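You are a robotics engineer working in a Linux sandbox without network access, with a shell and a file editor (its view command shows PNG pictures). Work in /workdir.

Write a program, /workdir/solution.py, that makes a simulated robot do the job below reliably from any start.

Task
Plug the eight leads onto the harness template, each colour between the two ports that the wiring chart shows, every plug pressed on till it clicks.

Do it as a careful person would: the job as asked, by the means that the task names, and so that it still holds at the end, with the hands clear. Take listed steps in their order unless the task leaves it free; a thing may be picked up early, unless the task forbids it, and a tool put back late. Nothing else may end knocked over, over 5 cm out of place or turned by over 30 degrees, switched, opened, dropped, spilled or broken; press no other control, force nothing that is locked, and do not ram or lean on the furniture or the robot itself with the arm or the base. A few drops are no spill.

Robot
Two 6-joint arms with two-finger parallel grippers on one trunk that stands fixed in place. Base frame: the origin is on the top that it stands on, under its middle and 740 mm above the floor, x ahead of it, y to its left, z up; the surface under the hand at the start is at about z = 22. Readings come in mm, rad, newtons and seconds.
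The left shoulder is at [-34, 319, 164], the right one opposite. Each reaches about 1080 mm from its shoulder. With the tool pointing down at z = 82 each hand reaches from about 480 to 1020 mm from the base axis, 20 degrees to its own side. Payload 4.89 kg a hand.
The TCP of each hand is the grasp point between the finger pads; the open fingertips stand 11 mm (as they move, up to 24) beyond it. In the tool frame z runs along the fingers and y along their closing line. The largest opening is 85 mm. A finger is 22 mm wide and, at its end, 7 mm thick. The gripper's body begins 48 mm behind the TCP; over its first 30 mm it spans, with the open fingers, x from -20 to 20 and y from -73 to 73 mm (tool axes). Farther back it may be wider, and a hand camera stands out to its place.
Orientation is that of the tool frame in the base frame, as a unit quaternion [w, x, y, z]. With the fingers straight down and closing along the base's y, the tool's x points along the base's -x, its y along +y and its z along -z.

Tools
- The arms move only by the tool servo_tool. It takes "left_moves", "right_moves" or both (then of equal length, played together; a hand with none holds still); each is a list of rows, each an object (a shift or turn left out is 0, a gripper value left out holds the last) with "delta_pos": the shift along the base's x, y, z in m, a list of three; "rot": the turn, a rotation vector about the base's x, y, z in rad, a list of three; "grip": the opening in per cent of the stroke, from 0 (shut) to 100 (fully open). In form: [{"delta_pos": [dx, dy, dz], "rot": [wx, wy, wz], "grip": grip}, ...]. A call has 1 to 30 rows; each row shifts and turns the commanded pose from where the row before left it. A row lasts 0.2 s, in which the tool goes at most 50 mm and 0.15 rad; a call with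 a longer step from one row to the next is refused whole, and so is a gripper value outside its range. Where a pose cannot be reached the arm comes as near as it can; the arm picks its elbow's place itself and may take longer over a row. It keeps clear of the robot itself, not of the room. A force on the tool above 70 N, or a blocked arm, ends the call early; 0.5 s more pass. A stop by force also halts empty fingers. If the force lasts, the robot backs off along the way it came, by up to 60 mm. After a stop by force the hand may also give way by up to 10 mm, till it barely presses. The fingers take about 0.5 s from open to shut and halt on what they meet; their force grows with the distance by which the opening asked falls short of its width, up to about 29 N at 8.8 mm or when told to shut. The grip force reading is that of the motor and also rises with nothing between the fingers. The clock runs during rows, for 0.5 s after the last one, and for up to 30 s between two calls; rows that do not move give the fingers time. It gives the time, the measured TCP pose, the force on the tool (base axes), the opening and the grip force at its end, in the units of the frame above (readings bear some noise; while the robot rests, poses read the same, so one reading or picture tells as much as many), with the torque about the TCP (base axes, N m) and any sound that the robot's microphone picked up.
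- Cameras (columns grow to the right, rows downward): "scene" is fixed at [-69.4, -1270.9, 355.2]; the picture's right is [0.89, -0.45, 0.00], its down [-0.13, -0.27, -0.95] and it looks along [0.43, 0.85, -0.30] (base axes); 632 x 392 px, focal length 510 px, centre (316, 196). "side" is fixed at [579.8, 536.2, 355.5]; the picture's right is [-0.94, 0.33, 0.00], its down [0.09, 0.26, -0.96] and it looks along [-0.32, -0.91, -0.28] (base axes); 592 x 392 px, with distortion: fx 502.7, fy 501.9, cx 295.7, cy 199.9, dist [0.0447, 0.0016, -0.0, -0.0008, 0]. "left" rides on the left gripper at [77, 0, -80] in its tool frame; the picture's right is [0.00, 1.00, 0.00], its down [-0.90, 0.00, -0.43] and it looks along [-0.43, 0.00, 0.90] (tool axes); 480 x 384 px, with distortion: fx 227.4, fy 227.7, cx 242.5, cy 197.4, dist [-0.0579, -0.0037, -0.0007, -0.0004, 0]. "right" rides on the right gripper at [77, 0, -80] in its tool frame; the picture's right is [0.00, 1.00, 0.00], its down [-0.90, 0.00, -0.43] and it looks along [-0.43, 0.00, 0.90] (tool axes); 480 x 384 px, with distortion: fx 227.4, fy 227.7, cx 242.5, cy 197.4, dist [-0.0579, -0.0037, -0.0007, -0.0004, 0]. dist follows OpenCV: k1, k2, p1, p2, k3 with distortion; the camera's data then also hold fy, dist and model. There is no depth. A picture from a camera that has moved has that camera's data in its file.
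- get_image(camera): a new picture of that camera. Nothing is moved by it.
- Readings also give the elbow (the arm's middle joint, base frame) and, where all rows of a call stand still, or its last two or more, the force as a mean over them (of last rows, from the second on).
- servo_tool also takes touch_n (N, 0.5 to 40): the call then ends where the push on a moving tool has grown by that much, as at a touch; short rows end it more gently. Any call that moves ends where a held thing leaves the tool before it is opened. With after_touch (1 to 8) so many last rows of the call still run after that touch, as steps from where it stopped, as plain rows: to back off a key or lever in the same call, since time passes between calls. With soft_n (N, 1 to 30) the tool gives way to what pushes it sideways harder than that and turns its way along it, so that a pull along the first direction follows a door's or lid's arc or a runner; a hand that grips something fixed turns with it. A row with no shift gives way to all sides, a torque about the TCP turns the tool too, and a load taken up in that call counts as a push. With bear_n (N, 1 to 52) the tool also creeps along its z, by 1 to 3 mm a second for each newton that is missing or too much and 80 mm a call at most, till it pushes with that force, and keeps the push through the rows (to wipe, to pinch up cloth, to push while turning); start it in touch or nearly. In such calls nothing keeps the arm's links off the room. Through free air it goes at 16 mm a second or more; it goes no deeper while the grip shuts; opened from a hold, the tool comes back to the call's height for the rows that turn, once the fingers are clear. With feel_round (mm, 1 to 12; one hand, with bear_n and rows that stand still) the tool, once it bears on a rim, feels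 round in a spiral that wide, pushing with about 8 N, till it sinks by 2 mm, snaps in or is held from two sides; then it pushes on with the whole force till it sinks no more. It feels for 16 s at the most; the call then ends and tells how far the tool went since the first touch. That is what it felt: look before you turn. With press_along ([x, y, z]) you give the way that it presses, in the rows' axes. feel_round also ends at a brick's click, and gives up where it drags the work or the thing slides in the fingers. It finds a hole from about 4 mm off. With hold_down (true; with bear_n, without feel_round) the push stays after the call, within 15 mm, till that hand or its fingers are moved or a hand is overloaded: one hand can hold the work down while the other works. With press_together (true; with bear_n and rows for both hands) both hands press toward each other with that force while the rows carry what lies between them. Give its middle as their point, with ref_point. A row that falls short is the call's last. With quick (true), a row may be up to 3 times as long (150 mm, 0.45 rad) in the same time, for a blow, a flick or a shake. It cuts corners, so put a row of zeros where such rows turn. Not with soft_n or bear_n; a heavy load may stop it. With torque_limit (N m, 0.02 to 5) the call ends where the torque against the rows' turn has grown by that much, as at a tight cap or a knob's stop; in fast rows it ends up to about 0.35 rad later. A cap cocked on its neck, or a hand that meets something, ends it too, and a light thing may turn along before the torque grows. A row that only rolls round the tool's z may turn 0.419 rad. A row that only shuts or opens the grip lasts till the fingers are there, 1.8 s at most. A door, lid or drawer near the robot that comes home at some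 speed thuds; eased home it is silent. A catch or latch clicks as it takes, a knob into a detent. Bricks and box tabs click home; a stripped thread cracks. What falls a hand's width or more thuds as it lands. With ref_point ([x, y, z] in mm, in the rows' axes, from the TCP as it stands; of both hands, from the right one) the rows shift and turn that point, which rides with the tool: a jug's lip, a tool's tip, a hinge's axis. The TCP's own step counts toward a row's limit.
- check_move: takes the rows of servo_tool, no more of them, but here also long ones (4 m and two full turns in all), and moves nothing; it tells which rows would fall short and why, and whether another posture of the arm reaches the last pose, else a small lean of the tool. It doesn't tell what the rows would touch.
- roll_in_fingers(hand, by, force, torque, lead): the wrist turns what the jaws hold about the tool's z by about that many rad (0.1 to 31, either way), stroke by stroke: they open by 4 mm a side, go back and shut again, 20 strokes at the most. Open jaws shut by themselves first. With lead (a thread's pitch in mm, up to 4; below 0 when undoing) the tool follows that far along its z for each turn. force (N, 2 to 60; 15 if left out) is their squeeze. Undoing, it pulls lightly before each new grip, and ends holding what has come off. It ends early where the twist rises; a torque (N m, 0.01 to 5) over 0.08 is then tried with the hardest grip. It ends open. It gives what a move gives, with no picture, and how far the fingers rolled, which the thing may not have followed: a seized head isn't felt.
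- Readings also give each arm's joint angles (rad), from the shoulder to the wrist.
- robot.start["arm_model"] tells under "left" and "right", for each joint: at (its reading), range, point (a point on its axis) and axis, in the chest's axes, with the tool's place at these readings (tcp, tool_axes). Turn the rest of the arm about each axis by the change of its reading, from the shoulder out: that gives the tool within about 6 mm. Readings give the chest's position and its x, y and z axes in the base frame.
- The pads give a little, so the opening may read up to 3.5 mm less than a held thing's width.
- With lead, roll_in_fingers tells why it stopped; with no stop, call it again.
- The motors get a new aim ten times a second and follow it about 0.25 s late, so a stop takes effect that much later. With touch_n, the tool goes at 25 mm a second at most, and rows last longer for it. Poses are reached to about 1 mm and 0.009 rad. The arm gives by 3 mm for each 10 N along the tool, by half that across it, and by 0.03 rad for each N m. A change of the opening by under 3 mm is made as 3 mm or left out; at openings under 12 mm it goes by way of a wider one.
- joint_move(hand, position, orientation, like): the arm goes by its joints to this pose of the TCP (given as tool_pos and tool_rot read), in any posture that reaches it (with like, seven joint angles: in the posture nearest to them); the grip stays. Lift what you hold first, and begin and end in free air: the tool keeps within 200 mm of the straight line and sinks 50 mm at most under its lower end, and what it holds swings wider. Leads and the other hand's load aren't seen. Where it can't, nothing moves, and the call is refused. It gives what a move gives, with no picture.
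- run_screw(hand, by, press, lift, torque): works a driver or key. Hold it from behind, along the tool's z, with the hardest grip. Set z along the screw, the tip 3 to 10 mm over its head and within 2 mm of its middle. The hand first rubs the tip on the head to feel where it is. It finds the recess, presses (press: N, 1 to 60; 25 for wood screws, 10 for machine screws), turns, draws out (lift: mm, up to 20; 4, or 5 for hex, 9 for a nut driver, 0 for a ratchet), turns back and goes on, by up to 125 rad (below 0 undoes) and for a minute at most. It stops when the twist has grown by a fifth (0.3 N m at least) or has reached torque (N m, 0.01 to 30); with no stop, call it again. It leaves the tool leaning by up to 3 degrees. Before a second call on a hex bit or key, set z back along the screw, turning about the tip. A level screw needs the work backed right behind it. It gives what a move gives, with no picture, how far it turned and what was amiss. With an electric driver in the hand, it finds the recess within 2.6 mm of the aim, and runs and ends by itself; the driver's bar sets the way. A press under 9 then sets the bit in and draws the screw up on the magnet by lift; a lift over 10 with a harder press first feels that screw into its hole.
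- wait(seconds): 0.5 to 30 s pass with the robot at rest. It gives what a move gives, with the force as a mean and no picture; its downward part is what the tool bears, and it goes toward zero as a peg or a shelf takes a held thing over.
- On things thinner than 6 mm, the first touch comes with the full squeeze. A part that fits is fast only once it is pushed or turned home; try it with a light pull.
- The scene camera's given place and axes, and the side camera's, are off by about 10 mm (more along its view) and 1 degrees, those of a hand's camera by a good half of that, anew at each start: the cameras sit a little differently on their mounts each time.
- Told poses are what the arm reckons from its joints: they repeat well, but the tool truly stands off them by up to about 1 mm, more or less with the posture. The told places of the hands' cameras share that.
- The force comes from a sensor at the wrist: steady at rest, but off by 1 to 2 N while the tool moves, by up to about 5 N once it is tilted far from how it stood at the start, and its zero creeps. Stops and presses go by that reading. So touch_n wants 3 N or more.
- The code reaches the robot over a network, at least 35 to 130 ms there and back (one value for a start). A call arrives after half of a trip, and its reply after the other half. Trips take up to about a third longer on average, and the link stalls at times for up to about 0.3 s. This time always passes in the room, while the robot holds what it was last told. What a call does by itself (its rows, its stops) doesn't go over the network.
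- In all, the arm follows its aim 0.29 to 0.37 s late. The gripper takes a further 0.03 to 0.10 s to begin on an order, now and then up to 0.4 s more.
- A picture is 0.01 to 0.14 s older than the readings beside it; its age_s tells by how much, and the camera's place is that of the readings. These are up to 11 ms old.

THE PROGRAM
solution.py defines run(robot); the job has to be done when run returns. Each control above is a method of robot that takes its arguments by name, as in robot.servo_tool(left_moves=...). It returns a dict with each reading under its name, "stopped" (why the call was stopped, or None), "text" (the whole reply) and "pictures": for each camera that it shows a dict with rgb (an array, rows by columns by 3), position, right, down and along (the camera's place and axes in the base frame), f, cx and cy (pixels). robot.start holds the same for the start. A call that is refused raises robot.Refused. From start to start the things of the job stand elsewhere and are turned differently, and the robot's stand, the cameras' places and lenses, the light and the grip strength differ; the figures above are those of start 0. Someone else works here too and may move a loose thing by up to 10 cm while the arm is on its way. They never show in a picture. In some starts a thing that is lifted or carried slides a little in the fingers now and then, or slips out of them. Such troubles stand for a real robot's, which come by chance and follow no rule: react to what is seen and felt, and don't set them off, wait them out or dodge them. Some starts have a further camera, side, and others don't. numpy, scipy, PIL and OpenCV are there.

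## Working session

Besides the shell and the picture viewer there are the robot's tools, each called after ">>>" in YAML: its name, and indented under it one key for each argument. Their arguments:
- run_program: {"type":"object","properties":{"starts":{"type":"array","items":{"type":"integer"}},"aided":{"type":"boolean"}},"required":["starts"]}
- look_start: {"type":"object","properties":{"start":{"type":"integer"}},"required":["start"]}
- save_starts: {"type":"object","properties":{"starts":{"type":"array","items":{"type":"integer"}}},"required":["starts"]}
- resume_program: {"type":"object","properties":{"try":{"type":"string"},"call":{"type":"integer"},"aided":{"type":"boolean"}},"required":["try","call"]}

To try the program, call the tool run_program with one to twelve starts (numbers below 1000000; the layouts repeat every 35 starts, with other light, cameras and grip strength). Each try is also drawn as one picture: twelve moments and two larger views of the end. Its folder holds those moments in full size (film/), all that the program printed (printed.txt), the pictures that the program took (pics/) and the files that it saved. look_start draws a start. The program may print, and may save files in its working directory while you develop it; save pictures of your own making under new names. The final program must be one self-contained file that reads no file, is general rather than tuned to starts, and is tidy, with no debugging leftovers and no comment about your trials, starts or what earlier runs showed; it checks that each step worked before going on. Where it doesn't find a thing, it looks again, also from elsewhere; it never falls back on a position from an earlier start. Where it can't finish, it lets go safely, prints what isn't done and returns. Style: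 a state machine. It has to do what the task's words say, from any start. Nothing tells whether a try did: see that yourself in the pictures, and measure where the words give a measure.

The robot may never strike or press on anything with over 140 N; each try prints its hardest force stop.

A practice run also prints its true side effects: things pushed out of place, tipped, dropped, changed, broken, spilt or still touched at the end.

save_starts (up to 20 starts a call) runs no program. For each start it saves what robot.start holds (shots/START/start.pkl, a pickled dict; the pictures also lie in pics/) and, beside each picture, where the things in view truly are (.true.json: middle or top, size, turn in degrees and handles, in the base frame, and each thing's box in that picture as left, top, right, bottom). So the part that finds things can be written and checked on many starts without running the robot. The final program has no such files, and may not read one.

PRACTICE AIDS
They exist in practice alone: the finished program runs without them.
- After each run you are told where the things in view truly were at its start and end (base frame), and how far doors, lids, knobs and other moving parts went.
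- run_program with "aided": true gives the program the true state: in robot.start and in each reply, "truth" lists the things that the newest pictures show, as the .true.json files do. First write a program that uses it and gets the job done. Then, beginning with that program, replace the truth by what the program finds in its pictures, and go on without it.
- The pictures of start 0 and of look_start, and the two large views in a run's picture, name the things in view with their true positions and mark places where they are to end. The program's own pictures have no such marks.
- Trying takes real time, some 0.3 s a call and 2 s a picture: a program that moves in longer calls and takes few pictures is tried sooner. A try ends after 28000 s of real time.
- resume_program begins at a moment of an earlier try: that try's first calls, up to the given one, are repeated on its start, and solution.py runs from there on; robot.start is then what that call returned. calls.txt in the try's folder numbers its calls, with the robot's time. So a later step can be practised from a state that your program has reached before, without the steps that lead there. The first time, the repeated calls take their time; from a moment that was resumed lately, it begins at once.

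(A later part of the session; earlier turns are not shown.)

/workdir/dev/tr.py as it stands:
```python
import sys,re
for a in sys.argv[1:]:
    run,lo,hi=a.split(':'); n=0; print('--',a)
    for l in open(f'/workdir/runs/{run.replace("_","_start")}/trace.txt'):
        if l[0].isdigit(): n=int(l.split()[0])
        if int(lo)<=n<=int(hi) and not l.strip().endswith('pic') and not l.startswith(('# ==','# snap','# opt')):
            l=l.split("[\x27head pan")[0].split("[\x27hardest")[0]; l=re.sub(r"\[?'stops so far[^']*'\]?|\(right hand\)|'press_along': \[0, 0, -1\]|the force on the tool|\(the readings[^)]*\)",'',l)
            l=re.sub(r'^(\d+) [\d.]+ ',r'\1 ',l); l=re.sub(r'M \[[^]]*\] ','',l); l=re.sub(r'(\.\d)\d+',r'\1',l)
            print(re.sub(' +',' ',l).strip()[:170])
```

>>> run_program:
  starts: [76,77,79,111,112,114,86]
  aided: true

```text
start 76: the program ran to its end; ended at 411 s after 179 calls; force stops 0; side effects: none; picture: runs/033_start76/film.png
truly, at the start (base frame, mm): white lead middle [208.0, -166.0, 6.0]; white plug middle [143.0, -220.0, 10.0], turned 70.0 degrees; white plug middle [293.0, -165.0, 10.0], turned 150.0 degrees; yellow lead middle [283.0, -786.0, 6.0]; yellow plug middle [169.0, -782.0, 10.0], turned 24.0 degrees; yellow plug middle [365.0, -790.0, 8.0], turned -31.0 degrees; blue lead middle [324.0, -555.0, 4.0]; blue plug middle [179.0, -570.0, 10.0], turned 30.0 degrees; blue plug middle [460.0, -607.0, 10.0], turned 136.0 degrees; green lead middle [226.0, -690.0, 5.0]; green plug middle [116.0, -743.0, 10.0], turned 51.0 degrees; green plug middle [346.0, -683.0, 10.0], turned 159.0 degrees; purple lead middle [404.0, 9.0, 7.0]; purple plug middle [317.0, 24.0, 10.0], turned 29.0 degrees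; purple plug middle [450.0, -68.0, 10.0], turned 82.0 degrees; orange lead middle [277.0, -651.0, 5.0]
truly, at the end (base frame, mm): white lead middle [208.0, -166.0, 6.0]; white plug middle [143.0, -220.0, 10.0], turned 70.0 degrees; white plug middle [293.0, -165.0, 10.0], turned 150.0 degrees; yellow lead middle [283.0, -786.0, 6.0]; yellow plug middle [169.0, -782.0, 10.0], turned 24.0 degrees; yellow plug middle [365.0, -790.0, 8.0], turned -31.0 degrees; blue lead middle [426.0, -382.0, 39.0]; blue plug middle [353.0, -311.0, 37.0], turned 49.0 degrees; blue plug middle [431.0, -506.0, 37.0], turned 26.0 degrees; green lead middle [226.0, -690.0, 5.0]; green plug middle [116.0, -743.0, 10.0], turned 51.0 degrees; green plug middle [346.0, -683.0, 10.0], turned 159.0 degrees; purple lead middle [404.0, 9.0, 7.0]; purple plug middle [317.0, 24.0, 10.0], turned 29.0 degrees; purple plug middle [450.0, -68.0, 10.0], turned 82.0 degrees; orange lead middle [254.0, -524.0, 5.0]
Not done: the red plug at battery, the red plug at preamp 9v, the orange plug at volume out, the orange plug at preamp in, the yellow plug at switch m, the yellow plug at middle, the green plug at volume in, the green plug at switch out, the purple plug at tone, the purple plug at volume t, the white plug at switch n, the white plug at neck, the black plug at jack, the black plug at preamp out.

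start 77: the program ran to its end; ended at 182 s after 105 calls; force stops 0; side effects: sh blue lead a is still touched; picture: runs/033_start77/film.png
truly, at the start (base frame, mm): white lead middle [240.0, -91.0, 6.0]; white plug middle [156.0, -82.0, 10.0], turned 24.0 degrees; white plug middle [300.0, -151.0, 10.0], turned 104.0 degrees; yellow lead middle [316.0, -765.0, 5.0]; yellow plug middle [204.0, -780.0, 10.0], turned 29.0 degrees; yellow plug middle [422.0, -801.0, 10.0], turned 139.0 degrees; blue lead middle [296.0, -538.0, 4.0]; blue plug middle [152.0, -561.0, 10.0], turned 32.0 degrees; blue plug middle [435.0, -584.0, 10.0], turned 138.0 degrees; green lead middle [431.0, -703.0, 5.0]; green plug middle [310.0, -685.0, 10.0], turned 14.0 degrees; green plug middle [531.0, -773.0, 10.0], turned 122.0 degrees; purple lead middle [366.0, 54.0, 6.0]; purple plug middle [286.0, 16.0, 10.0], turned 64.0 degrees; purple plug middle [447.0, 18.0, 10.0], turned 116.0 degrees; orange lead middle [341.0, -643.0, 5.0]
truly, at the end (base frame, mm): white lead middle [240.0, -91.0, 6.0]; white plug middle [156.0, -82.0, 10.0], turned 24.0 degrees; white plug middle [300.0, -151.0, 10.0], turned 104.0 degrees; yellow lead middle [316.0, -765.0, 5.0]; yellow plug middle [204.0, -780.0, 10.0], turned 29.0 degrees; yellow plug middle [422.0, -801.0, 10.0], turned 139.0 degrees; blue lead middle [165.0, -525.0, 52.0]; blue plug middle [87.0, -649.0, 90.0], turned 22.0 degrees; blue plug middle [238.0, -421.0, 9.0], turned 121.0 degrees; green lead middle [431.0, -703.0, 5.0]; green plug middle [310.0, -685.0, 10.0], turned 13.0 degrees; green plug middle [531.0, -773.0, 10.0], turned 122.0 degrees; purple lead middle [366.0, 54.0, 6.0]; purple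 plug middle [286.0, 16.0, 10.0], turned 64.0 degrees; purple plug middle [447.0, 18.0, 10.0], turned 116.0 degrees; orange lead middle [314.0, -613.0, 5.0]
         if hand.margin(hand.steps([way[-1], pose], 100)[1:], RELEASE).min() > 1), None))
                     ^^^^^^^^^^^^^^^^^^^^^^^^^^^^^^^^^^^^^^^^^^^^^^^^^^^^^^^^^^^^^^^^^^^^^^^^^^^^^^^
  File "/workdir/dev/core.py", line 1573, in <genexpr>
    if hand.margin(hand.steps([way[-1], pose], 100)[1:], RELEASE).min() > 1), None))
       ~~~~~~~~~~~~~~~~~~~~~~~~~~~~~~~~~~~~~~~~~~~~~~~~~~~~~~~~~~~~~~^^
    return umr_minimum(a, axis, None, out, keepdims, initial, where)
ValueError: zero-size array to reduction operation minimum which has no identity

start 79: the program ran to its end; ended at 364 s after 169 calls; force stops 0; side effects: none; picture: runs/033_start79/film.png
truly, at the start (base frame, mm): white lead middle [223.0, -91.0, 6.0]; white plug middle [151.0, -136.0, 10.0], turned 63.0 degrees; white plug middle [307.0, -100.0, 10.0], turned 143.0 degrees; yellow lead middle [270.0, -699.0, 5.0]; yellow plug middle [161.0, -668.0, 10.0], turned 6.0 degrees; yellow plug middle [353.0, -775.0, 10.0], turned 116.0 degrees; blue lead middle [323.0, -541.0, 4.0]; blue plug middle [178.0, -557.0, 10.0], turned 30.0 degrees; blue plug middle [459.0, -594.0, 10.0], turned 135.0 degrees; green lead middle [294.0, -694.0, 6.0]; green plug middle [180.0, -737.0, 10.0], turned 43.0 degrees; green plug middle [416.0, -707.0, 10.0], turned 151.0 degrees; purple lead middle [432.0, -35.0, 6.0]; purple plug middle [340.0, -2.0, 10.0], turned 30.0 degrees; purple plug middle [501.0, -88.0, 7.0], turned 71.0 degrees; orange lead middle [459.0, -680.0, 5.0]
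truly, at the end (base frame, mm): white lead middle [223.0, -91.0, 6.0]; white plug middle [151.0, -136.0, 10.0], turned 63.0 degrees; white plug middle [307.0, -100.0, 10.0], turned 143.0 degrees; yellow lead middle [270.0, -699.0, 5.0]; yellow plug middle [161.0, -668.0, 10.0], turned 6.0 degrees; yellow plug middle [353.0, -775.0, 10.0], turned 116.0 degrees; blue lead middle [412.0, -377.0, 46.0]; blue plug middle [352.0, -310.0, 38.0], turned 71.0 degrees; blue plug middle [431.0, -505.0, 37.0], turned 38.0 degrees; green lead middle [295.0, -697.0, 6.0]; green plug middle [180.0, -737.0, 10.0], turned 43.0 degrees; green plug middle [418.0, -712.0, 10.0], turned 153.0 degrees; purple lead middle [432.0, -35.0, 6.0]; purple plug middle [340.0, -2.0, 10.0], turned 30.0 degrees; purple plug middle [501.0, -88.0, 7.0], turned 71.0 degrees; orange lead middle [459.0, -680.0, 5.0]
Not done: the red plug at battery, the red plug at preamp 9v, the orange plug at volume out, the orange plug at preamp in, the yellow plug at switch m, the yellow plug at middle, the green plug at volume in, the green plug at switch out, the purple plug at tone, the purple plug at volume t, the white plug at neck, the white plug at switch n, the black plug at jack, the black plug at preamp out.

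start 111: the program ran to its end; ended at 433 s after 329 calls; force stops 0; side effects: none; picture: runs/033_start111/film.png
truly, at the start (base frame, mm): white lead middle [208.0, -166.0, 6.0]; white plug middle [143.0, -220.0, 10.0], turned 70.0 degrees; white plug middle [293.0, -165.0, 10.0], turned 150.0 degrees; yellow lead middle [283.0, -786.0, 6.0]; yellow plug middle [169.0, -782.0, 10.0], turned 24.0 degrees; yellow plug middle [365.0, -790.0, 8.0], turned -31.0 degrees; blue lead middle [324.0, -554.0, 4.0]; blue plug middle [179.0, -570.0, 10.0], turned 30.0 degrees; blue plug middle [460.0, -607.0, 10.0], turned 136.0 degrees; green lead middle [227.0, -690.0, 5.0]; green plug middle [116.0, -743.0, 10.0], turned 51.0 degrees; green plug middle [346.0, -683.0, 10.0], turned 159.0 degrees; purple lead middle [404.0, 9.0, 7.0]; purple plug middle [317.0, 24.0, 10.0], turned 29.0 degrees; purple plug middle [450.0, -67.0, 10.0], turned 82.0 degrees; orange lead middle [277.0, -651.0, 5.0]
truly, at the end (base frame, mm): white lead middle [208.0, -166.0, 6.0]; white plug middle [143.0, -220.0, 10.0], turned 70.0 degrees; white plug middle [293.0, -165.0, 10.0], turned 150.0 degrees; yellow lead middle [283.0, -786.0, 6.0]; yellow plug middle [169.0, -782.0, 10.0], turned 24.0 degrees; yellow plug middle [365.0, -790.0, 8.0], turned -31.0 degrees; blue lead middle [169.0, -589.0, 6.0]; blue plug middle [83.0, -699.0, 7.0], turned 66.0 degrees; blue plug middle [281.0, -569.0, 8.0], turned 100.0 degrees; green lead middle [227.0, -690.0, 5.0]; green plug middle [116.0, -743.0, 10.0], turned 51.0 degrees; green plug middle [346.0, -683.0, 10.0], turned 159.0 degrees; purple lead middle [404.0, 9.0, 7.0]; purple plug middle [317.0, 24.0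, 10.0], turned 29.0 degrees; purple plug middle [450.0, -67.0, 10.0], turned 82.0 degrees; orange lead middle [248.0, -611.0, 5.0]
Not done: the red plug at battery, the red plug at preamp 9v, the orange plug at volume out, the orange plug at preamp in, the yellow plug at switch m, the yellow plug at middle, the green plug at volume in, the green plug at switch out, the blue plug at switch b, the blue plug at bridge, the purple plug at tone, the purple plug at volume t, the white plug at neck, the white plug at switch n, the black plug at jack, the black plug at preamp out.

start 112: the program ran to its end; ended at 124 s after 91 calls; force stops 0; side effects: none; picture: runs/033_start112/film.png
truly, at the start (base frame, mm): white lead middle [240.0, -91.0, 6.0]; white plug middle [156.0, -82.0, 10.0], turned 24.0 degrees; white plug middle [300.0, -151.0, 10.0], turned 104.0 degrees; yellow lead middle [316.0, -765.0, 5.0]; yellow plug middle [204.0, -780.0, 10.0], turned 29.0 degrees; yellow plug middle [423.0, -801.0, 10.0], turned 139.0 degrees; blue lead middle [296.0, -538.0, 4.0]; blue plug middle [152.0, -561.0, 10.0], turned 32.0 degrees; blue plug middle [435.0, -584.0, 10.0], turned 138.0 degrees; green lead middle [431.0, -703.0, 5.0]; green plug middle [310.0, -685.0, 10.0], turned 14.0 degrees; green plug middle [531.0, -773.0, 10.0], turned 122.0 degrees; purple lead middle [366.0, 54.0, 6.0]; purple plug middle [286.0, 16.0, 10.0], turned 64.0 degrees; purple plug middle [447.0, 19.0, 10.0], turned 116.0 degrees; orange lead middle [341.0, -643.0, 5.0]
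truly, at the end (base frame, mm): white lead middle [240.0, -91.0, 6.0]; white plug middle [156.0, -82.0, 10.0], turned 24.0 degrees; white plug middle [300.0, -151.0, 10.0], turned 104.0 degrees; yellow lead middle [316.0, -765.0, 5.0]; yellow plug middle [204.0, -780.0, 10.0], turned 29.0 degrees; yellow plug middle [423.0, -801.0, 10.0], turned 139.0 degrees; blue lead middle [296.0, -538.0, 4.0]; blue plug middle [152.0, -561.0, 10.0], turned 32.0 degrees; blue plug middle [435.0, -584.0, 10.0], turned 138.0 degrees; green lead middle [431.0, -703.0, 5.0]; green plug middle [310.0, -685.0, 10.0], turned 14.0 degrees; green plug middle [531.0, -773.0, 10.0], turned 122.0 degrees; purple lead middle [366.0, 54.0, 6.0]; purple plug middle [286.0, 16.0, 10.0], turned 64.0 degrees; purple plug middle [447.0, 19.0, 10.0], turned 116.0 degrees; orange lead middle [341.0, -643.0, 5.0]
Not done: the red plug at battery, the red plug at preamp 9v, the orange plug at volume out, the orange plug at preamp in, the yellow plug at switch m, the yellow plug at middle, the green plug at volume in, the green plug at switch out, the blue plug at switch b, the blue plug at bridge, the purple plug at tone, the purple plug at volume t, the white plug at neck, the white plug at switch n, the black plug at jack, the black plug at preamp out.

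start 114: the program ran to its end; ended at 343 s after 155 calls; force stops 0; side effects: none; picture: runs/033_start114/film.png
truly, at the start (base frame, mm): white lead middle [223.0, -91.0, 6.0]; white plug middle [151.0, -136.0, 10.0], turned 63.0 degrees; white plug middle [307.0, -101.0, 10.0], turned 143.0 degrees; yellow lead middle [269.0, -699.0, 5.0]; yellow plug middle [161.0, -668.0, 10.0], turned 6.0 degrees; yellow plug middle [353.0, -775.0, 10.0], turned 116.0 degrees; blue lead middle [323.0, -541.0, 4.0]; blue plug middle [177.0, -557.0, 10.0], turned 29.0 degrees; blue plug middle [459.0, -594.0, 10.0], turned 135.0 degrees; green lead middle [294.0, -694.0, 6.0]; green plug middle [179.0, -737.0, 10.0], turned 43.0 degrees; green plug middle [415.0, -707.0, 10.0], turned 151.0 degrees; purple lead middle [432.0, -35.0, 6.0]; purple plug middle [340.0, -3.0, 10.0], turned 30.0 degrees; purple plug middle [501.0, -88.0, 7.0], turned 71.0 degrees; orange lead middle [459.0, -680.0, 5.0]
truly, at the end (base frame, mm): white lead middle [223.0, -91.0, 6.0]; white plug middle [151.0, -136.0, 10.0], turned 63.0 degrees; white plug middle [307.0, -101.0, 10.0], turned 143.0 degrees; yellow lead middle [269.0, -699.0, 5.0]; yellow plug middle [161.0, -668.0, 10.0], turned 6.0 degrees; yellow plug middle [353.0, -775.0, 10.0], turned 116.0 degrees; blue lead middle [421.0, -371.0, 39.0]; blue plug middle [352.0, -310.0, 38.0], turned 55.0 degrees; blue plug middle [431.0, -505.0, 37.0], turned 48.0 degrees; green lead middle [295.0, -697.0, 6.0]; green plug middle [179.0, -737.0, 10.0], turned 43.0 degrees; green plug middle [418.0, -711.0, 10.0], turned 153.0 degrees; purple lead middle [432.0, -35.0, 6.0]; purple plug middle [340.0,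 -5.0, 10.0], turned 32.0 degrees; purple plug middle [502.0, -88.0, 7.0], turned 70.0 degrees; orange lead middle [258.0, -527.0, 6.0]
Not done: the red plug at battery, the red plug at preamp 9v, the orange plug at volume out, the orange plug at preamp in, the yellow plug at switch m, the yellow plug at middle, the green plug at volume in, the green plug at switch out, the purple plug at tone, the purple plug at volume t, the white plug at switch n, the white plug at neck, the black plug at jack, the black plug at preamp out.

start 86: the program ran to its end; ended at 457 s after 280 calls; force stops 0; side effects: none; picture: runs/033_start86/film.png
truly, at the start (base frame, mm): white lead middle [380.0, -48.0, 6.0]; white plug middle [296.0, -59.0, 10.0], turned 38.0 degrees; white plug middle [453.0, -93.0, 10.0], turned 118.0 degrees; yellow lead middle [363.0, -728.0, 3.0]; yellow plug middle [296.0, -755.0, 9.0], turned -134.0 degrees; yellow plug middle [432.0, -703.0, 10.0], turned 32.0 degrees; blue lead middle [435.0, -579.0, 4.0]; blue plug middle [289.0, -585.0, 10.0], turned 26.0 degrees; blue plug middle [567.0, -641.0, 10.0], turned 131.0 degrees; green lead middle [303.0, -736.0, 11.0]; green plug middle [176.0, -738.0, 10.0], turned 13.0 degrees; green plug middle [388.0, -742.0, 8.0], turned -4.0 degrees; purple lead middle [417.0, 58.0, 6.0]; purple plug middle [331.0, 35.0, 10.0], turned 54.0 degrees; purple plug middle [490.0, 10.0, 10.0], turned 108.0 degrees; orange lead middle [376.0, -672.0, 5.0]
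truly, at the end (base frame, mm): white lead middle [380.0, -48.0, 6.0]; white plug middle [296.0, -59.0, 10.0], turned 38.0 degrees; white plug middle [453.0, -93.0, 10.0], turned 118.0 degrees; yellow lead middle [363.0, -728.0, 3.0]; yellow plug middle [296.0, -755.0, 9.0], turned -134.0 degrees; yellow plug middle [432.0, -703.0, 10.0], turned 32.0 degrees; blue lead middle [435.0, -580.0, 4.0]; blue plug middle [289.0, -588.0, 10.0], turned 27.0 degrees; blue plug middle [567.0, -641.0, 10.0], turned 131.0 degrees; green lead middle [302.0, -735.0, 11.0]; green plug middle [176.0, -738.0, 10.0], turned 16.0 degrees; green plug middle [388.0, -742.0, 8.0], turned -4.0 degrees; purple lead middle [417.0, 58.0, 6.0]; purple plug middle [331.0, 35.0, 10.0], turned 54.0 degrees; purple plug middle [490.0, 10.0, 10.0], turned 108.0 degrees; orange lead middle [375.0, -675.0, 5.0]
Not done: the red plug at battery, the orange plug at volume out, the orange plug at preamp in, the yellow plug at switch m, the yellow plug at middle, the green plug at volume in, the green plug at switch out, the blue plug at switch b, the blue plug at bridge, the purple plug at tone, the purple plug at volume t, the white plug at switch n, the white plug at neck, the black plug at jack, the black plug at preamp out.
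```

```bash
cd /workdir/dev; python st1.py 033; python tr.py 033_77:70:105; python tr.py 033_112:36:60
```

```text
== 033_start111 329
   blue@37 S [60a] L8 S [35] !LAY_:one@93 T146 L-17 H L-17 L-15 T146 - !SEAR:at@154 T147 L-18 L66 L-16 [20x] T145 L-16 H L-16 L-12 L53 - !SEAR:at@265 T146 L-18 H L-17 L-13 T149 - !SEAR:at@326
== 033_start112 91
   blue@37 S [60a] !PICK:down@49 S [60a] !PICK:down@62 S [60a] !PICK:down@75 S [60a] !PICK:down@88
== 033_start114 155
== 033_start76 179
== 033_start77 105
== 033_start79 169
   blue@37 S [60a] S [60a] L8 S [35] LAY(8,drawn) OK L2 [51a] S [-0] OK
-- 033_77:70:105
71 2 {'touch_n': 7} [400.9, -647.5, 79.2] F [0.3, 0.0, -0.5] op 16.1 31.6
# setting [ 371. -657.1 11.6 -153.6 60. ] False lean 0.0 from (array([ 400.2, -656.4, 12.4]), array([ 361.5, -617.5, 0. ]))
72 4 {'touch_n': 7} [381.1, -657.6, 69.5] F [-0.3, -0.8, -0.5] op 16.1 32.3
73 5 {'touch_n': 7} [357.2, -665.9, 48.3] F [-0.5, -1.6, -0.1] op 16.1 31.7
74 1 {'touch_n': 7} [352.4, -666.3, 43.6] F [-0.5, -1.3, 0.1] op 16.1 32.3
75 9 {'touch_n': 3} [352.6, -666.2, 23.4] F [-0.9, -1.4, 0.3] op 16.1 31.6 stopped in row 9 : TOUCH
# set at -0.3
77 1 [352.6, -666.2, 23.3] F [-0.7, -1.6, -0.2] op 25.5 0.1
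78 3 [352.4, -666.1, 55.5] F [-0.8, -1.7, -1.0] op 25.5 0.1
79 10 [230.4, -670.1, 142.7] F [0.0, -0.2, -0.2] op 85.1 0.1
81 3 [263.7, -687.4, 87.8] F [-0.6, -0.3, 0.6] op 85.1 0.0
83 5 [400.7, -751.2, 56.8] F [-0.9, -0.7, -0.1] op 85.1 0.0
85 4 [383.0, -695.6, 83.3] F [0.7, -0.3, 0.4] op 85.1 0.1
# exam blue [ 373.1 -656.5 11. ] [ 373.9 -657.5 8.7] t91 top-158 stub112/8 m0.8 [(214, 91), (384, 91), (415, 92)]
87 5 [216.8, -654.5, 97.4] F [0.7, -0.4, 0.4] op 85.1 0.0
89 13 [244.5, -521.8, 89.2] F [-0.4, -0.4, -0.4] op 85.1 0.1
91 5 [168.4, -652.0, 56.4] F [0.0, 0.5, 0.2] op 85.1 0.1
# exam blue [ 149.7 -561.5 11. ] [ 151.4 -562.4 12.3] t1 top-46 stub24/-0 m0.9 [(148, 1), (383, 89), (414, 92)]
# plan blue grasp [ 143.1 -563. 10.9 3.8 35.4] op 30.0 beta 35.0 stub 20.0 cost 2.1 port switch b yaw -14.4 astray 0.0 cost 2.8 spot [479.2 -77.6 0. ]
93 8 [157.3, -562.1, 66.4] F [-0.0, 1.2, -0.1] op 29.9 0.0
94 8 {'touch_n': 6} [157.3, -561.5, 30.9] F [-0.3, 1.2, 0.1] op 29.9 0.0
95 1 [157.5, -561.6, 31.0] F [-0.2, 1.5, 2.1] op 16.1 31.5
97 2 {'touch_n': 7} [162.5, -559.0, 70.5] F [-0.1, 1.0, -0.9] op 16.1 31.5
98 24 {'touch_n': 8} [227.9, -352.9, 112.4] F [-0.8, 0.3, -1.1] op 16.1 31.6
99 21 {'touch_n': 8} [88.6, -173.0, 100.8] F [0.2, -0.5, -0.8] op 16.1 32.2
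101 14 [183.2, -326.1, 184.4] F [0.3, 1.5, 0.0] op 16.1 31.9
102 15 [204.7, -515.4, 237.5] F [-0.5, 1.9, -0.3] op 16.1 32.3
103 16 {'touch_n': 8} [107.0, -631.9, 127.1] F [-0.2, 2.0, -0.3] op 16.1 31.9
104 15 {'touch_n': 8} [90.8, -650.4, 111.2] F [2.5, 6.8, -1.9] op 16.1 31.8 stopped in row 4 : TOUCH
Traceback (most recent call last):
File "/workdir/dev/harness.py", line 45, in run
try: fn(R)
~~^^^
File "solution.py", line 14, in <lambda>
run=harness.guarded(lambda R:J(R).run())
~~~~~~~~^^
File "/workdir/dev/core.py", line 1715, in run
state = getattr(self, state.name.lower())()
File "/workdir/dev/core.py", line 2086, in lay_out
self.lift_lead(high)
~~~~~~~~~~~~~~^^^^^^
File "/workdir/dev/core.py", line 2067, in lift_lead
self.thread()
~~~~~~~~~~~^^
File "/workdir/dev/core.py", line 2058, in thread
hand.move(*plan_threading(hand, self.grasp, board, out[:1]), speed=80, rest=1)
~~~~~~~~~~~~~~^^^^^^^^^^^^^^^^^^^^^^^^^^^^^^^^^^
File "/workdir/dev/core.py", line 1572, in plan_threading
way.append(next((pose for pose in poses[clear][costs[clear].argsort()]
~~~~^^^^^^^^^^^^^^^^^^^^^^^^^^^^^^^^^^^^^^^^^^^^^^^^^^^^^^^
if hand.margin(hand.steps([way[-1], pose], 100)[1:], RELEASE).min() > 1), None))
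^^^^^^^^^^^^^^^^^^^^^^^^^^^^^^^^^^^^^^^^^^^^^^^^^^^^^^^^^^^^^^^^^^^^^^^^^^^^^^^
File "/workdir/dev/core.py", line 1573, in <genexpr>
if hand.margin(hand.steps([way[-1], pose], 100)[1:], RELEASE).min() > 1), None))
~~~~~~~~~~~~~~~~~~~~~~~~~~~~~~~~~~~~~~~~~~~~~~~~~~~~~~~~~~~~~~^^
return umr_minimum(a, axis, None, out, keepdims, initial, where)
ValueError: zero-size array to reduction operation minimum which has no identity

# real 236 cpu 12 sim 182.2
-- 033_112:36:60
36 5 [571.9, -718.6, 174.0] F [-0.8, 0.4, 0.0] op 85.3 0.1
38 13 [291.4, -606.6, 150.0] F [0.2, -0.1, -0.4] op 85.3 0.2
# hooked blue
40 2 [291.7, -608.9, 149.8] F [-0.1, 0.0, 0.1] op 85.3 0.0
# whole 0.8
42 3 [331.6, -631.8, 80.9] F [-0.1, -0.3, 0.1] op 85.3 0.0
44 5 [485.6, -679.2, 57.2] F [0.0, 0.3, 0.1] op 85.3 0.2
46 4 [467.2, -626.3, 82.4] F [0.0, -0.2, -0.5] op 85.3 0.1
# exam blue [ 438.5 -583.7 11. ] [ 437.8 -583.6 12.3] t1 top-21 stub140/1 m0.9 [(136, 1), (318, 90), (395, 91)]
# plan blue grasp [ 437.6 -584.4 15.7 74.8 -15. ] op 24.0 beta 60 stub 82.3 cost 5.2 aside [ 402.7 -653.2 11.6 -19.6 60. ] 12.0
48 25 [436.0, -590.0, 73.1] F [0.3, -0.4, 0.5] op 24.1 0.0
49 7 {'touch_n': 6} [435.6, -590.7, 42.1] F [0.3, -1.3, 1.7] op 24.1 0.1 stopped in row 7 : TOUCH
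# !! PICK blue the fingers met something on their way down
51 1 [435.6, -590.7, 42.1] F [0.1, -0.7, 0.9] op 32.0 0.0
52 8 [435.4, -590.7, 123.7] F [0.6, -0.2, 0.4] op 32.0 0.1
53 5 [295.5, -535.5, 148.9] F [0.6, -0.6, 0.2] op 85.3 0.0
# whole 0.8
55 3 [332.1, -518.1, 81.5] F [0.1, -0.5, 0.4] op 85.3 0.0
57 4 [425.4, -556.2, 82.3] F [0.4, -0.5, 0.2] op 85.3 0.0
59 5 [482.0, -470.1, 81.8] F [0.0, -0.2, -0.2] op 85.3 0.0
# exam blue [ 437.9 -582.1 11. ] [ 437.1 -583.9 12.1] t1 top3 stub139/1 m0.9 [(163, 1), (375, 90), (404, 91)]
# plan blue grasp [ 436.9 -584.8 15.5 74.4 -15. ] op 24.0 beta 60 stub 82.4 cost 11.2 aside [ 403.1 -653.5 11.6 -19.7 60. ] 17.8Traceback (most recent call last):
  File "/workdir/dev/st1.py", line 22, in <module>
    elif w[0]=='layout': out.append('LAY' if w[1:3]==['1','6'] else 'LAY(%s,%s)'%(w[1],w[2]))
                                                                                       ~^^^
IndexError: list index out of range
```

```bash
cd /workdir/dev; python tr.py 033_111:44:135 | grep -v "op 8[45]"; python tr.py 033_114:68:104
```

```text
-- 033_111:44:135
# exam blue [ 463. -607.2 11. ] [ 462.1 -607.8 12.2] t1 top-34 stub136/1 m0.9 [(152, 1), (365, 89), (399, 88)]
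# plan blue grasp [ 462.4 -606.9 15.6 -109.3 -15. ] op 30.0 beta 60 stub 264.0 cost 2.5 aside [ 395.6 -693.5 11.6 -130.9 60. ] 7.5
48 5 [464.1, -600.4, 73.7] F [0.1, 1.1, -1.0] op 29.6 0.1
49 7 {'touch_n': 6} [465.4, -601.6, 39.0] F [-0.4, 1.3, -0.8] op 29.6 0.0
50 1 [465.5, -601.6, 39.7] F [-0.4, 1.8, 1.6] op 16.0 35.2
52 2 {'touch_n': 7} [460.3, -597.8, 79.1] F [0.2, 1.2, -1.0] op 16.0 35.3
# setting [ 395.6 -693.5 11.6 -130.9 60. ] False lean 0.0 from (array([ 462.1, -607.8, 12.2]), array([ 426., -574., 0.]))
53 4 {'touch_n': 7} [430.5, -645.5, 69.8] F [0.1, -1.1, 0.5] op 16.0 34.4
54 4 {'touch_n': 7} [398.1, -690.0, 54.1] F [-0.1, -2.4, 1.3] op 16.0 35.0
55 2 {'touch_n': 7} [381.8, -710.4, 44.1] F [0.1, -2.6, 1.5] op 16.0 34.8
56 9 {'touch_n': 3} [381.8, -710.4, 26.1] F [0.0, -3.0, 2.1] op 16.0 34.3 stopped in row 9 : TOUCH
# set at 2.4
58 1 [381.8, -710.4, 26.1] F [-0.3, -2.9, 2.1] op 25.6 0.0
59 3 [381.8, -710.3, 58.5] F [-0.1, -2.7, 1.7] op 25.6 0.0
# exam blue [ 394.6 -688.9 11. ] [ 395.3 -690.1 8.6] t91 top-147 stub123/8 m0.8 [(198, 91), (359, 91), (362, 91)]
# exam blue [ 175. -569.2 11. ] [ 176.6 -569.8 11.9] t0 top-16 stub29/-0 m0.9 [(142, 0), (391, 90), (414, 89)]
# plan blue grasp [ 168.6 -571. 10.9 8.9 35.2] op 30.0 beta 35.0 stub 20.0 cost 2.2 port switch b yaw -14.4 astray 0.0 cost 3.5 spot [405.8 -65.1 0. ]
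74 13 [181.9, -568.5, 65.8] F [0.4, 0.7, -0.9] op 30.0 0.0
75 8 {'touch_n': 6} [182.6, -568.8, 29.8] F [0.2, 0.8, -0.6] op 30.0 0.0
76 1 [183.0, -568.9, 30.3] F [0.3, 0.8, -0.2] op 16.0 34.8
78 2 {'touch_n': 7} [188.0, -566.1, 71.0] F [0.4, 0.9, -1.6] op 16.0 35.0
79 19 {'touch_n': 8} [229.2, -393.0, 111.4] F [-0.5, -1.2, -0.5] op 15.6 35.1
80 25 {'touch_n': 8} [203.1, -297.5, 106.4] F [0.5, -4.4, -2.1] op 15.6 34.9 stopped in row 11 : TOUCH
82 14 [228.3, -499.6, 113.6] F [-0.2, -0.9, 0.0] op 15.6 34.5
83 22 {'touch_n': 8} [66.8, -675.9, 107.4] F [0.4, 0.5, -1.0] op 15.6 34.7
84 9 {'touch_n': 8} [53.3, -693.0, 102.9] F [4.6, 3.5, -2.9] op 15.6 34.3 stopped in row 4 : TOUCH
86 6 [93.6, -644.8, 114.1] F [0.3, 0.1, -0.9] op 15.6 34.9
87 18 {'touch_n': 11} [229.8, -497.3, 112.6] F [0.0, -0.7, -0.4] op 15.6 33.7
88 17 {'touch_n': 11} [214.8, -319.5, 109.3] F [0.3, -1.3, 0.0] op 15.6 34.7
89 18 {'touch_n': 11} [199.4, -288.0, 106.4] F [-0.1, -0.8, -0.3] op 16.0 34.9 stopped in row 4 : TOUCH
91 15 [229.1, -500.9, 111.8] F [0.3, -1.1, 0.0] op 16.0 34.8
92 22 {'touch_n': 11} [66.8, -676.5, 107.9] F [0.7, 0.8, -1.4] op 16.0 34.6
93 9 {'touch_n': 11} [39.2, -709.5, 102.6] F [0.8, 0.9, -1.0] op 0.0 26.0 stopped in row 5 : the held thing left the tool
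# !! LAY_OUT blue stopped in row 5 : the held thing left the tool; the commanded pose is now the measured one
95 1 [39.2, -709.4, 102.4] F [0.4, 1.0, -0.8] op 26.0 0.0
96 3 [39.2, -709.4, 120.0] F [0.1, 0.8, -1.4] op 26.0 0.1
# exam blue [ 278.4 -573.5 11. ] [ 278.4 -570.2 10.7] t146 top-107 stub-1/-11 m0.5 [(565, 146), (589, 89), (620, 1)]
# exam blue [ 127.2 -654.7 11. ] [ 127.2 -654.6 9. ] t91 top4 stub95/-17 m0.8 [(207, 91), (357, 91), (456, 91)]
# exam blue [ 278.9 -573.8 11. ] [ 277.4 -568.8 10.6] t152 top-90 stub-32/15 m0.5 [(505, 152), (595, 89), (659, 1)]
-- 033_114:68:104
68 3 [457.2, -709.6, 96.1] F [0.8, 0.3, 0.2] op 84.6 0.0
# exam blue [ 401.4 -680.5 11. ] [ 402.2 -681.6 8.9] t91 top-157 stub113/7 m0.8 [(202, 91), (367, 91), (391, 92)]
70 6 [269.5, -638.3, 80.5] F [0.7, 0.1, -0.2] op 84.6 0.1
72 9 [260.4, -523.0, 88.1] F [0.6, 0.6, 0.0] op 84.6 0.0
74 5 [170.3, -636.1, 57.3] F [1.0, 0.7, 0.4] op 84.6 0.1
# exam blue [ 174.8 -557.2 11. ] [ 176. -557.4 11.9] t0 top74 stub28/-0 m0.9 [(142, 0), (378, 91), (378, 91)]
# plan blue grasp [ 168. -558.6 10.9 8.4 35.1] op 30.0 beta 35.0 stub 20.0 cost 2.2 port switch b yaw -14.2 astray 0.0 cost 4.5 spot [ 367.1 -110.8 0. ]
76 9 [182.2, -556.8, 65.7] F [-1.2, 0.2, 0.6] op 30.0 0.0
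77 8 {'touch_n': 6} [181.2, -556.4, 30.5] F [-1.0, 0.1, 0.9] op 30.0 0.1
78 1 [181.2, -556.3, 30.6] F [-0.9, 0.5, 1.1] op 16.0 33.0
80 2 {'touch_n': 7} [186.6, -554.1, 70.9] F [-1.2, 0.2, 0.3] op 16.0 32.9
81 19 {'touch_n': 8} [229.3, -393.3, 112.3] F [-0.8, 0.3, -0.1] op 16.0 32.5
82 25 {'touch_n': 8} [129.5, -204.1, 101.8] F [0.5, -2.8, -0.9] op 15.6 33.2 stopped in row 22 : TOUCH
84 23 [226.6, -478.4, 111.2] F [-0.8, -0.2, 0.3] op 15.6 33.0
85 11 {'touch_n': 8} [156.7, -569.7, 112.2] F [-0.6, 0.3, 0.3] op 15.6 32.6
86 16 {'touch_n': 8} [47.9, -702.6, 104.4] F [-0.4, -0.1, 0.2] op 15.6 32.3
87 6 {'touch_n': 8} [6.0, -752.0, 97.2] F [-0.9, -0.4, 0.2] op 15.6 32.9
# layout 8 drawn
89 8 {'touch_n': 7} [113.7, -668.8, 406.6] F [-1.6, -0.2, 0.0] op 15.6 32.6
90 29 [368.7, -112.7, 406.7] F [-0.4, -0.6, -0.1] op 15.6 32.6
91 12 [368.5, -112.8, 330.0] F [-0.4, -0.6, -0.5] op 15.6 32.5
92 8 {'touch_n': 7} [349.0, -380.4, 186.0] F [0.2, -0.9, 0.1] op 15.6 32.8
93 21 [358.3, -313.7, 94.5] F [-1.0, 0.2, 0.8] op 15.6 32.9
95 5 {'touch_n': 5} [358.2, -313.7, 69.7] F [-1.0, 1.0, 0.8] op 15.6 33.5
96 3 {'bear_n': 32.0, 'feel_round': 4, } [360.6, -315.4, 59.7] F [-1.1, 0.7, 10.5] op 15.6 32.6 stopped in row 3 : it sank and bears again, or is held from two sides ['th
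# felt [ 0.8 -0.8 2.3] 0
97 3 {'bear_n': 32.0, 'feel_round': 4, } [361.1, -314.8, 59.3] F [-2.9, -0.0, 10.0] op 15.6 33.0 stopped in row 3 : it sank and bears again, or is held from two sides ['t
# felt [ 0.5 -0.9 2.1] 0
98 1 [361.1, -314.8, 59.2] F [-1.7, 0.8, 1.1] op 25.7 0.0
99 3 [360.5, -315.4, 91.7] F [-1.0, 0.5, 0.5] op 25.7 0.0
100 8 [351.9, -312.5, 86.1] F [0.8, 0.5, 0.2] op 0.0 26.5
101 8 {'touch_n': 5} [351.8, -312.3, 73.9] F [0.7, 0.9, 0.6] op 0.0 26.5 stopped in row 8 : TOUCH
# top 2.4
102 2 [351.8, -312.2, 73.7] F [-1.7, 1.5, 6.0] op 0.0 23.0
103 2 [351.7, -312.3, 73.5] F [-3.3, 1.5, 11.8] op 0.0 23.3
104 2 [351.6, -312.7, 72.3] F [-6.2, 2.2, 14.2] op 0.0 23.2 ['heard: snap']
# pressed [-6.2 2.2 14.2] [ 351.3 -312.9 48. ] 1
```

```bash
cd /workdir; ls; ls dev dev/parts; wc -l dev/parts/*.py; ls runs | tail -30
```

```text
dev
pics
runs
shots
solution.py
start0
dev:
H.npy
__pycache__
a.png
av.py
b.png
b108.png
b65.png
ba0.py
build.py
c1.py
c2.py
c3.py
cal010.pkl
cal_all.py
cam.py
ch1.py
ch2.py
cm.py
cm2.py
cm3.py
cm4.py
col.py
core.py
crops.py
crops2.py
dry.py
e1.py
e2.py
e3.py
e4.py
e5.py
e6.py
e7.py
e8.py
ed.py
ex.py
f1.py
f2.py
f3.py
f4.py
f5.py
final.py
final_solution.py
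fs.py
harness.py
hv.py
k1.py
k10.py
k11.py
k12.py
k13.py
k14.py
k2.py
k3.py
k4.py
k5.py
k6.py
k7.py
k8.py
k9.py
kin.py
lib.py
m0.png
m1.png
m16.png
m2.png
mont.py
mv.py
parts
parts_017
parts_018
parts_027
pv.py
q0.pkl
q1.py
reg.py
s3.py
sn2.py
snaps.py
st1.py
st2.py
stereo.py
stub.py
t1.py
t10.py
t11.py
t12.py
t13.py
t14.py
t15.py
t16.py
t17.py
t18.py
t19.py
t2.py
t20.py
t21.py
t22.py
t23.py
t24.out
t24.py
t25.py
t3.py
t4.py
t5.py
t6.py
t7.py
t8.py
t9.py
tile.py
tr.py
viz.py
wk.py
x1.py
x10.py
x11.py
x2.py
x3.py
x4.py
x5.py
x6.py
x7.py
x8.py
x9.py
xp.py
xv.py
zv.py

dev/parts:
p1_base.py
p2_colour.py
p3_board.py
p4_arm.py
p5_look.py
p6_plan.py
p7_job.py
   159 dev/parts/p1_base.py
   272 dev/parts/p2_colour.py
   183 dev/parts/p3_board.py
   288 dev/parts/p4_arm.py
   292 dev/parts/p5_look.py
   471 dev/parts/p6_plan.py
   582 dev/parts/p7_job.py
  2247 total
027_start74
027_start76
027_start78
027_start79
027_start80
027_start81
027_start82
027_start83
027_start85
027_start86
028_start76
029_start76
029_start77
029_start79
030_start76
030_start77
030_start79
031_start76
031_start77
031_start79
032_start76
032_start77
032_start79
033_start111
033_start112
033_start114
033_start76
033_start77
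033_start79
033_start86
```

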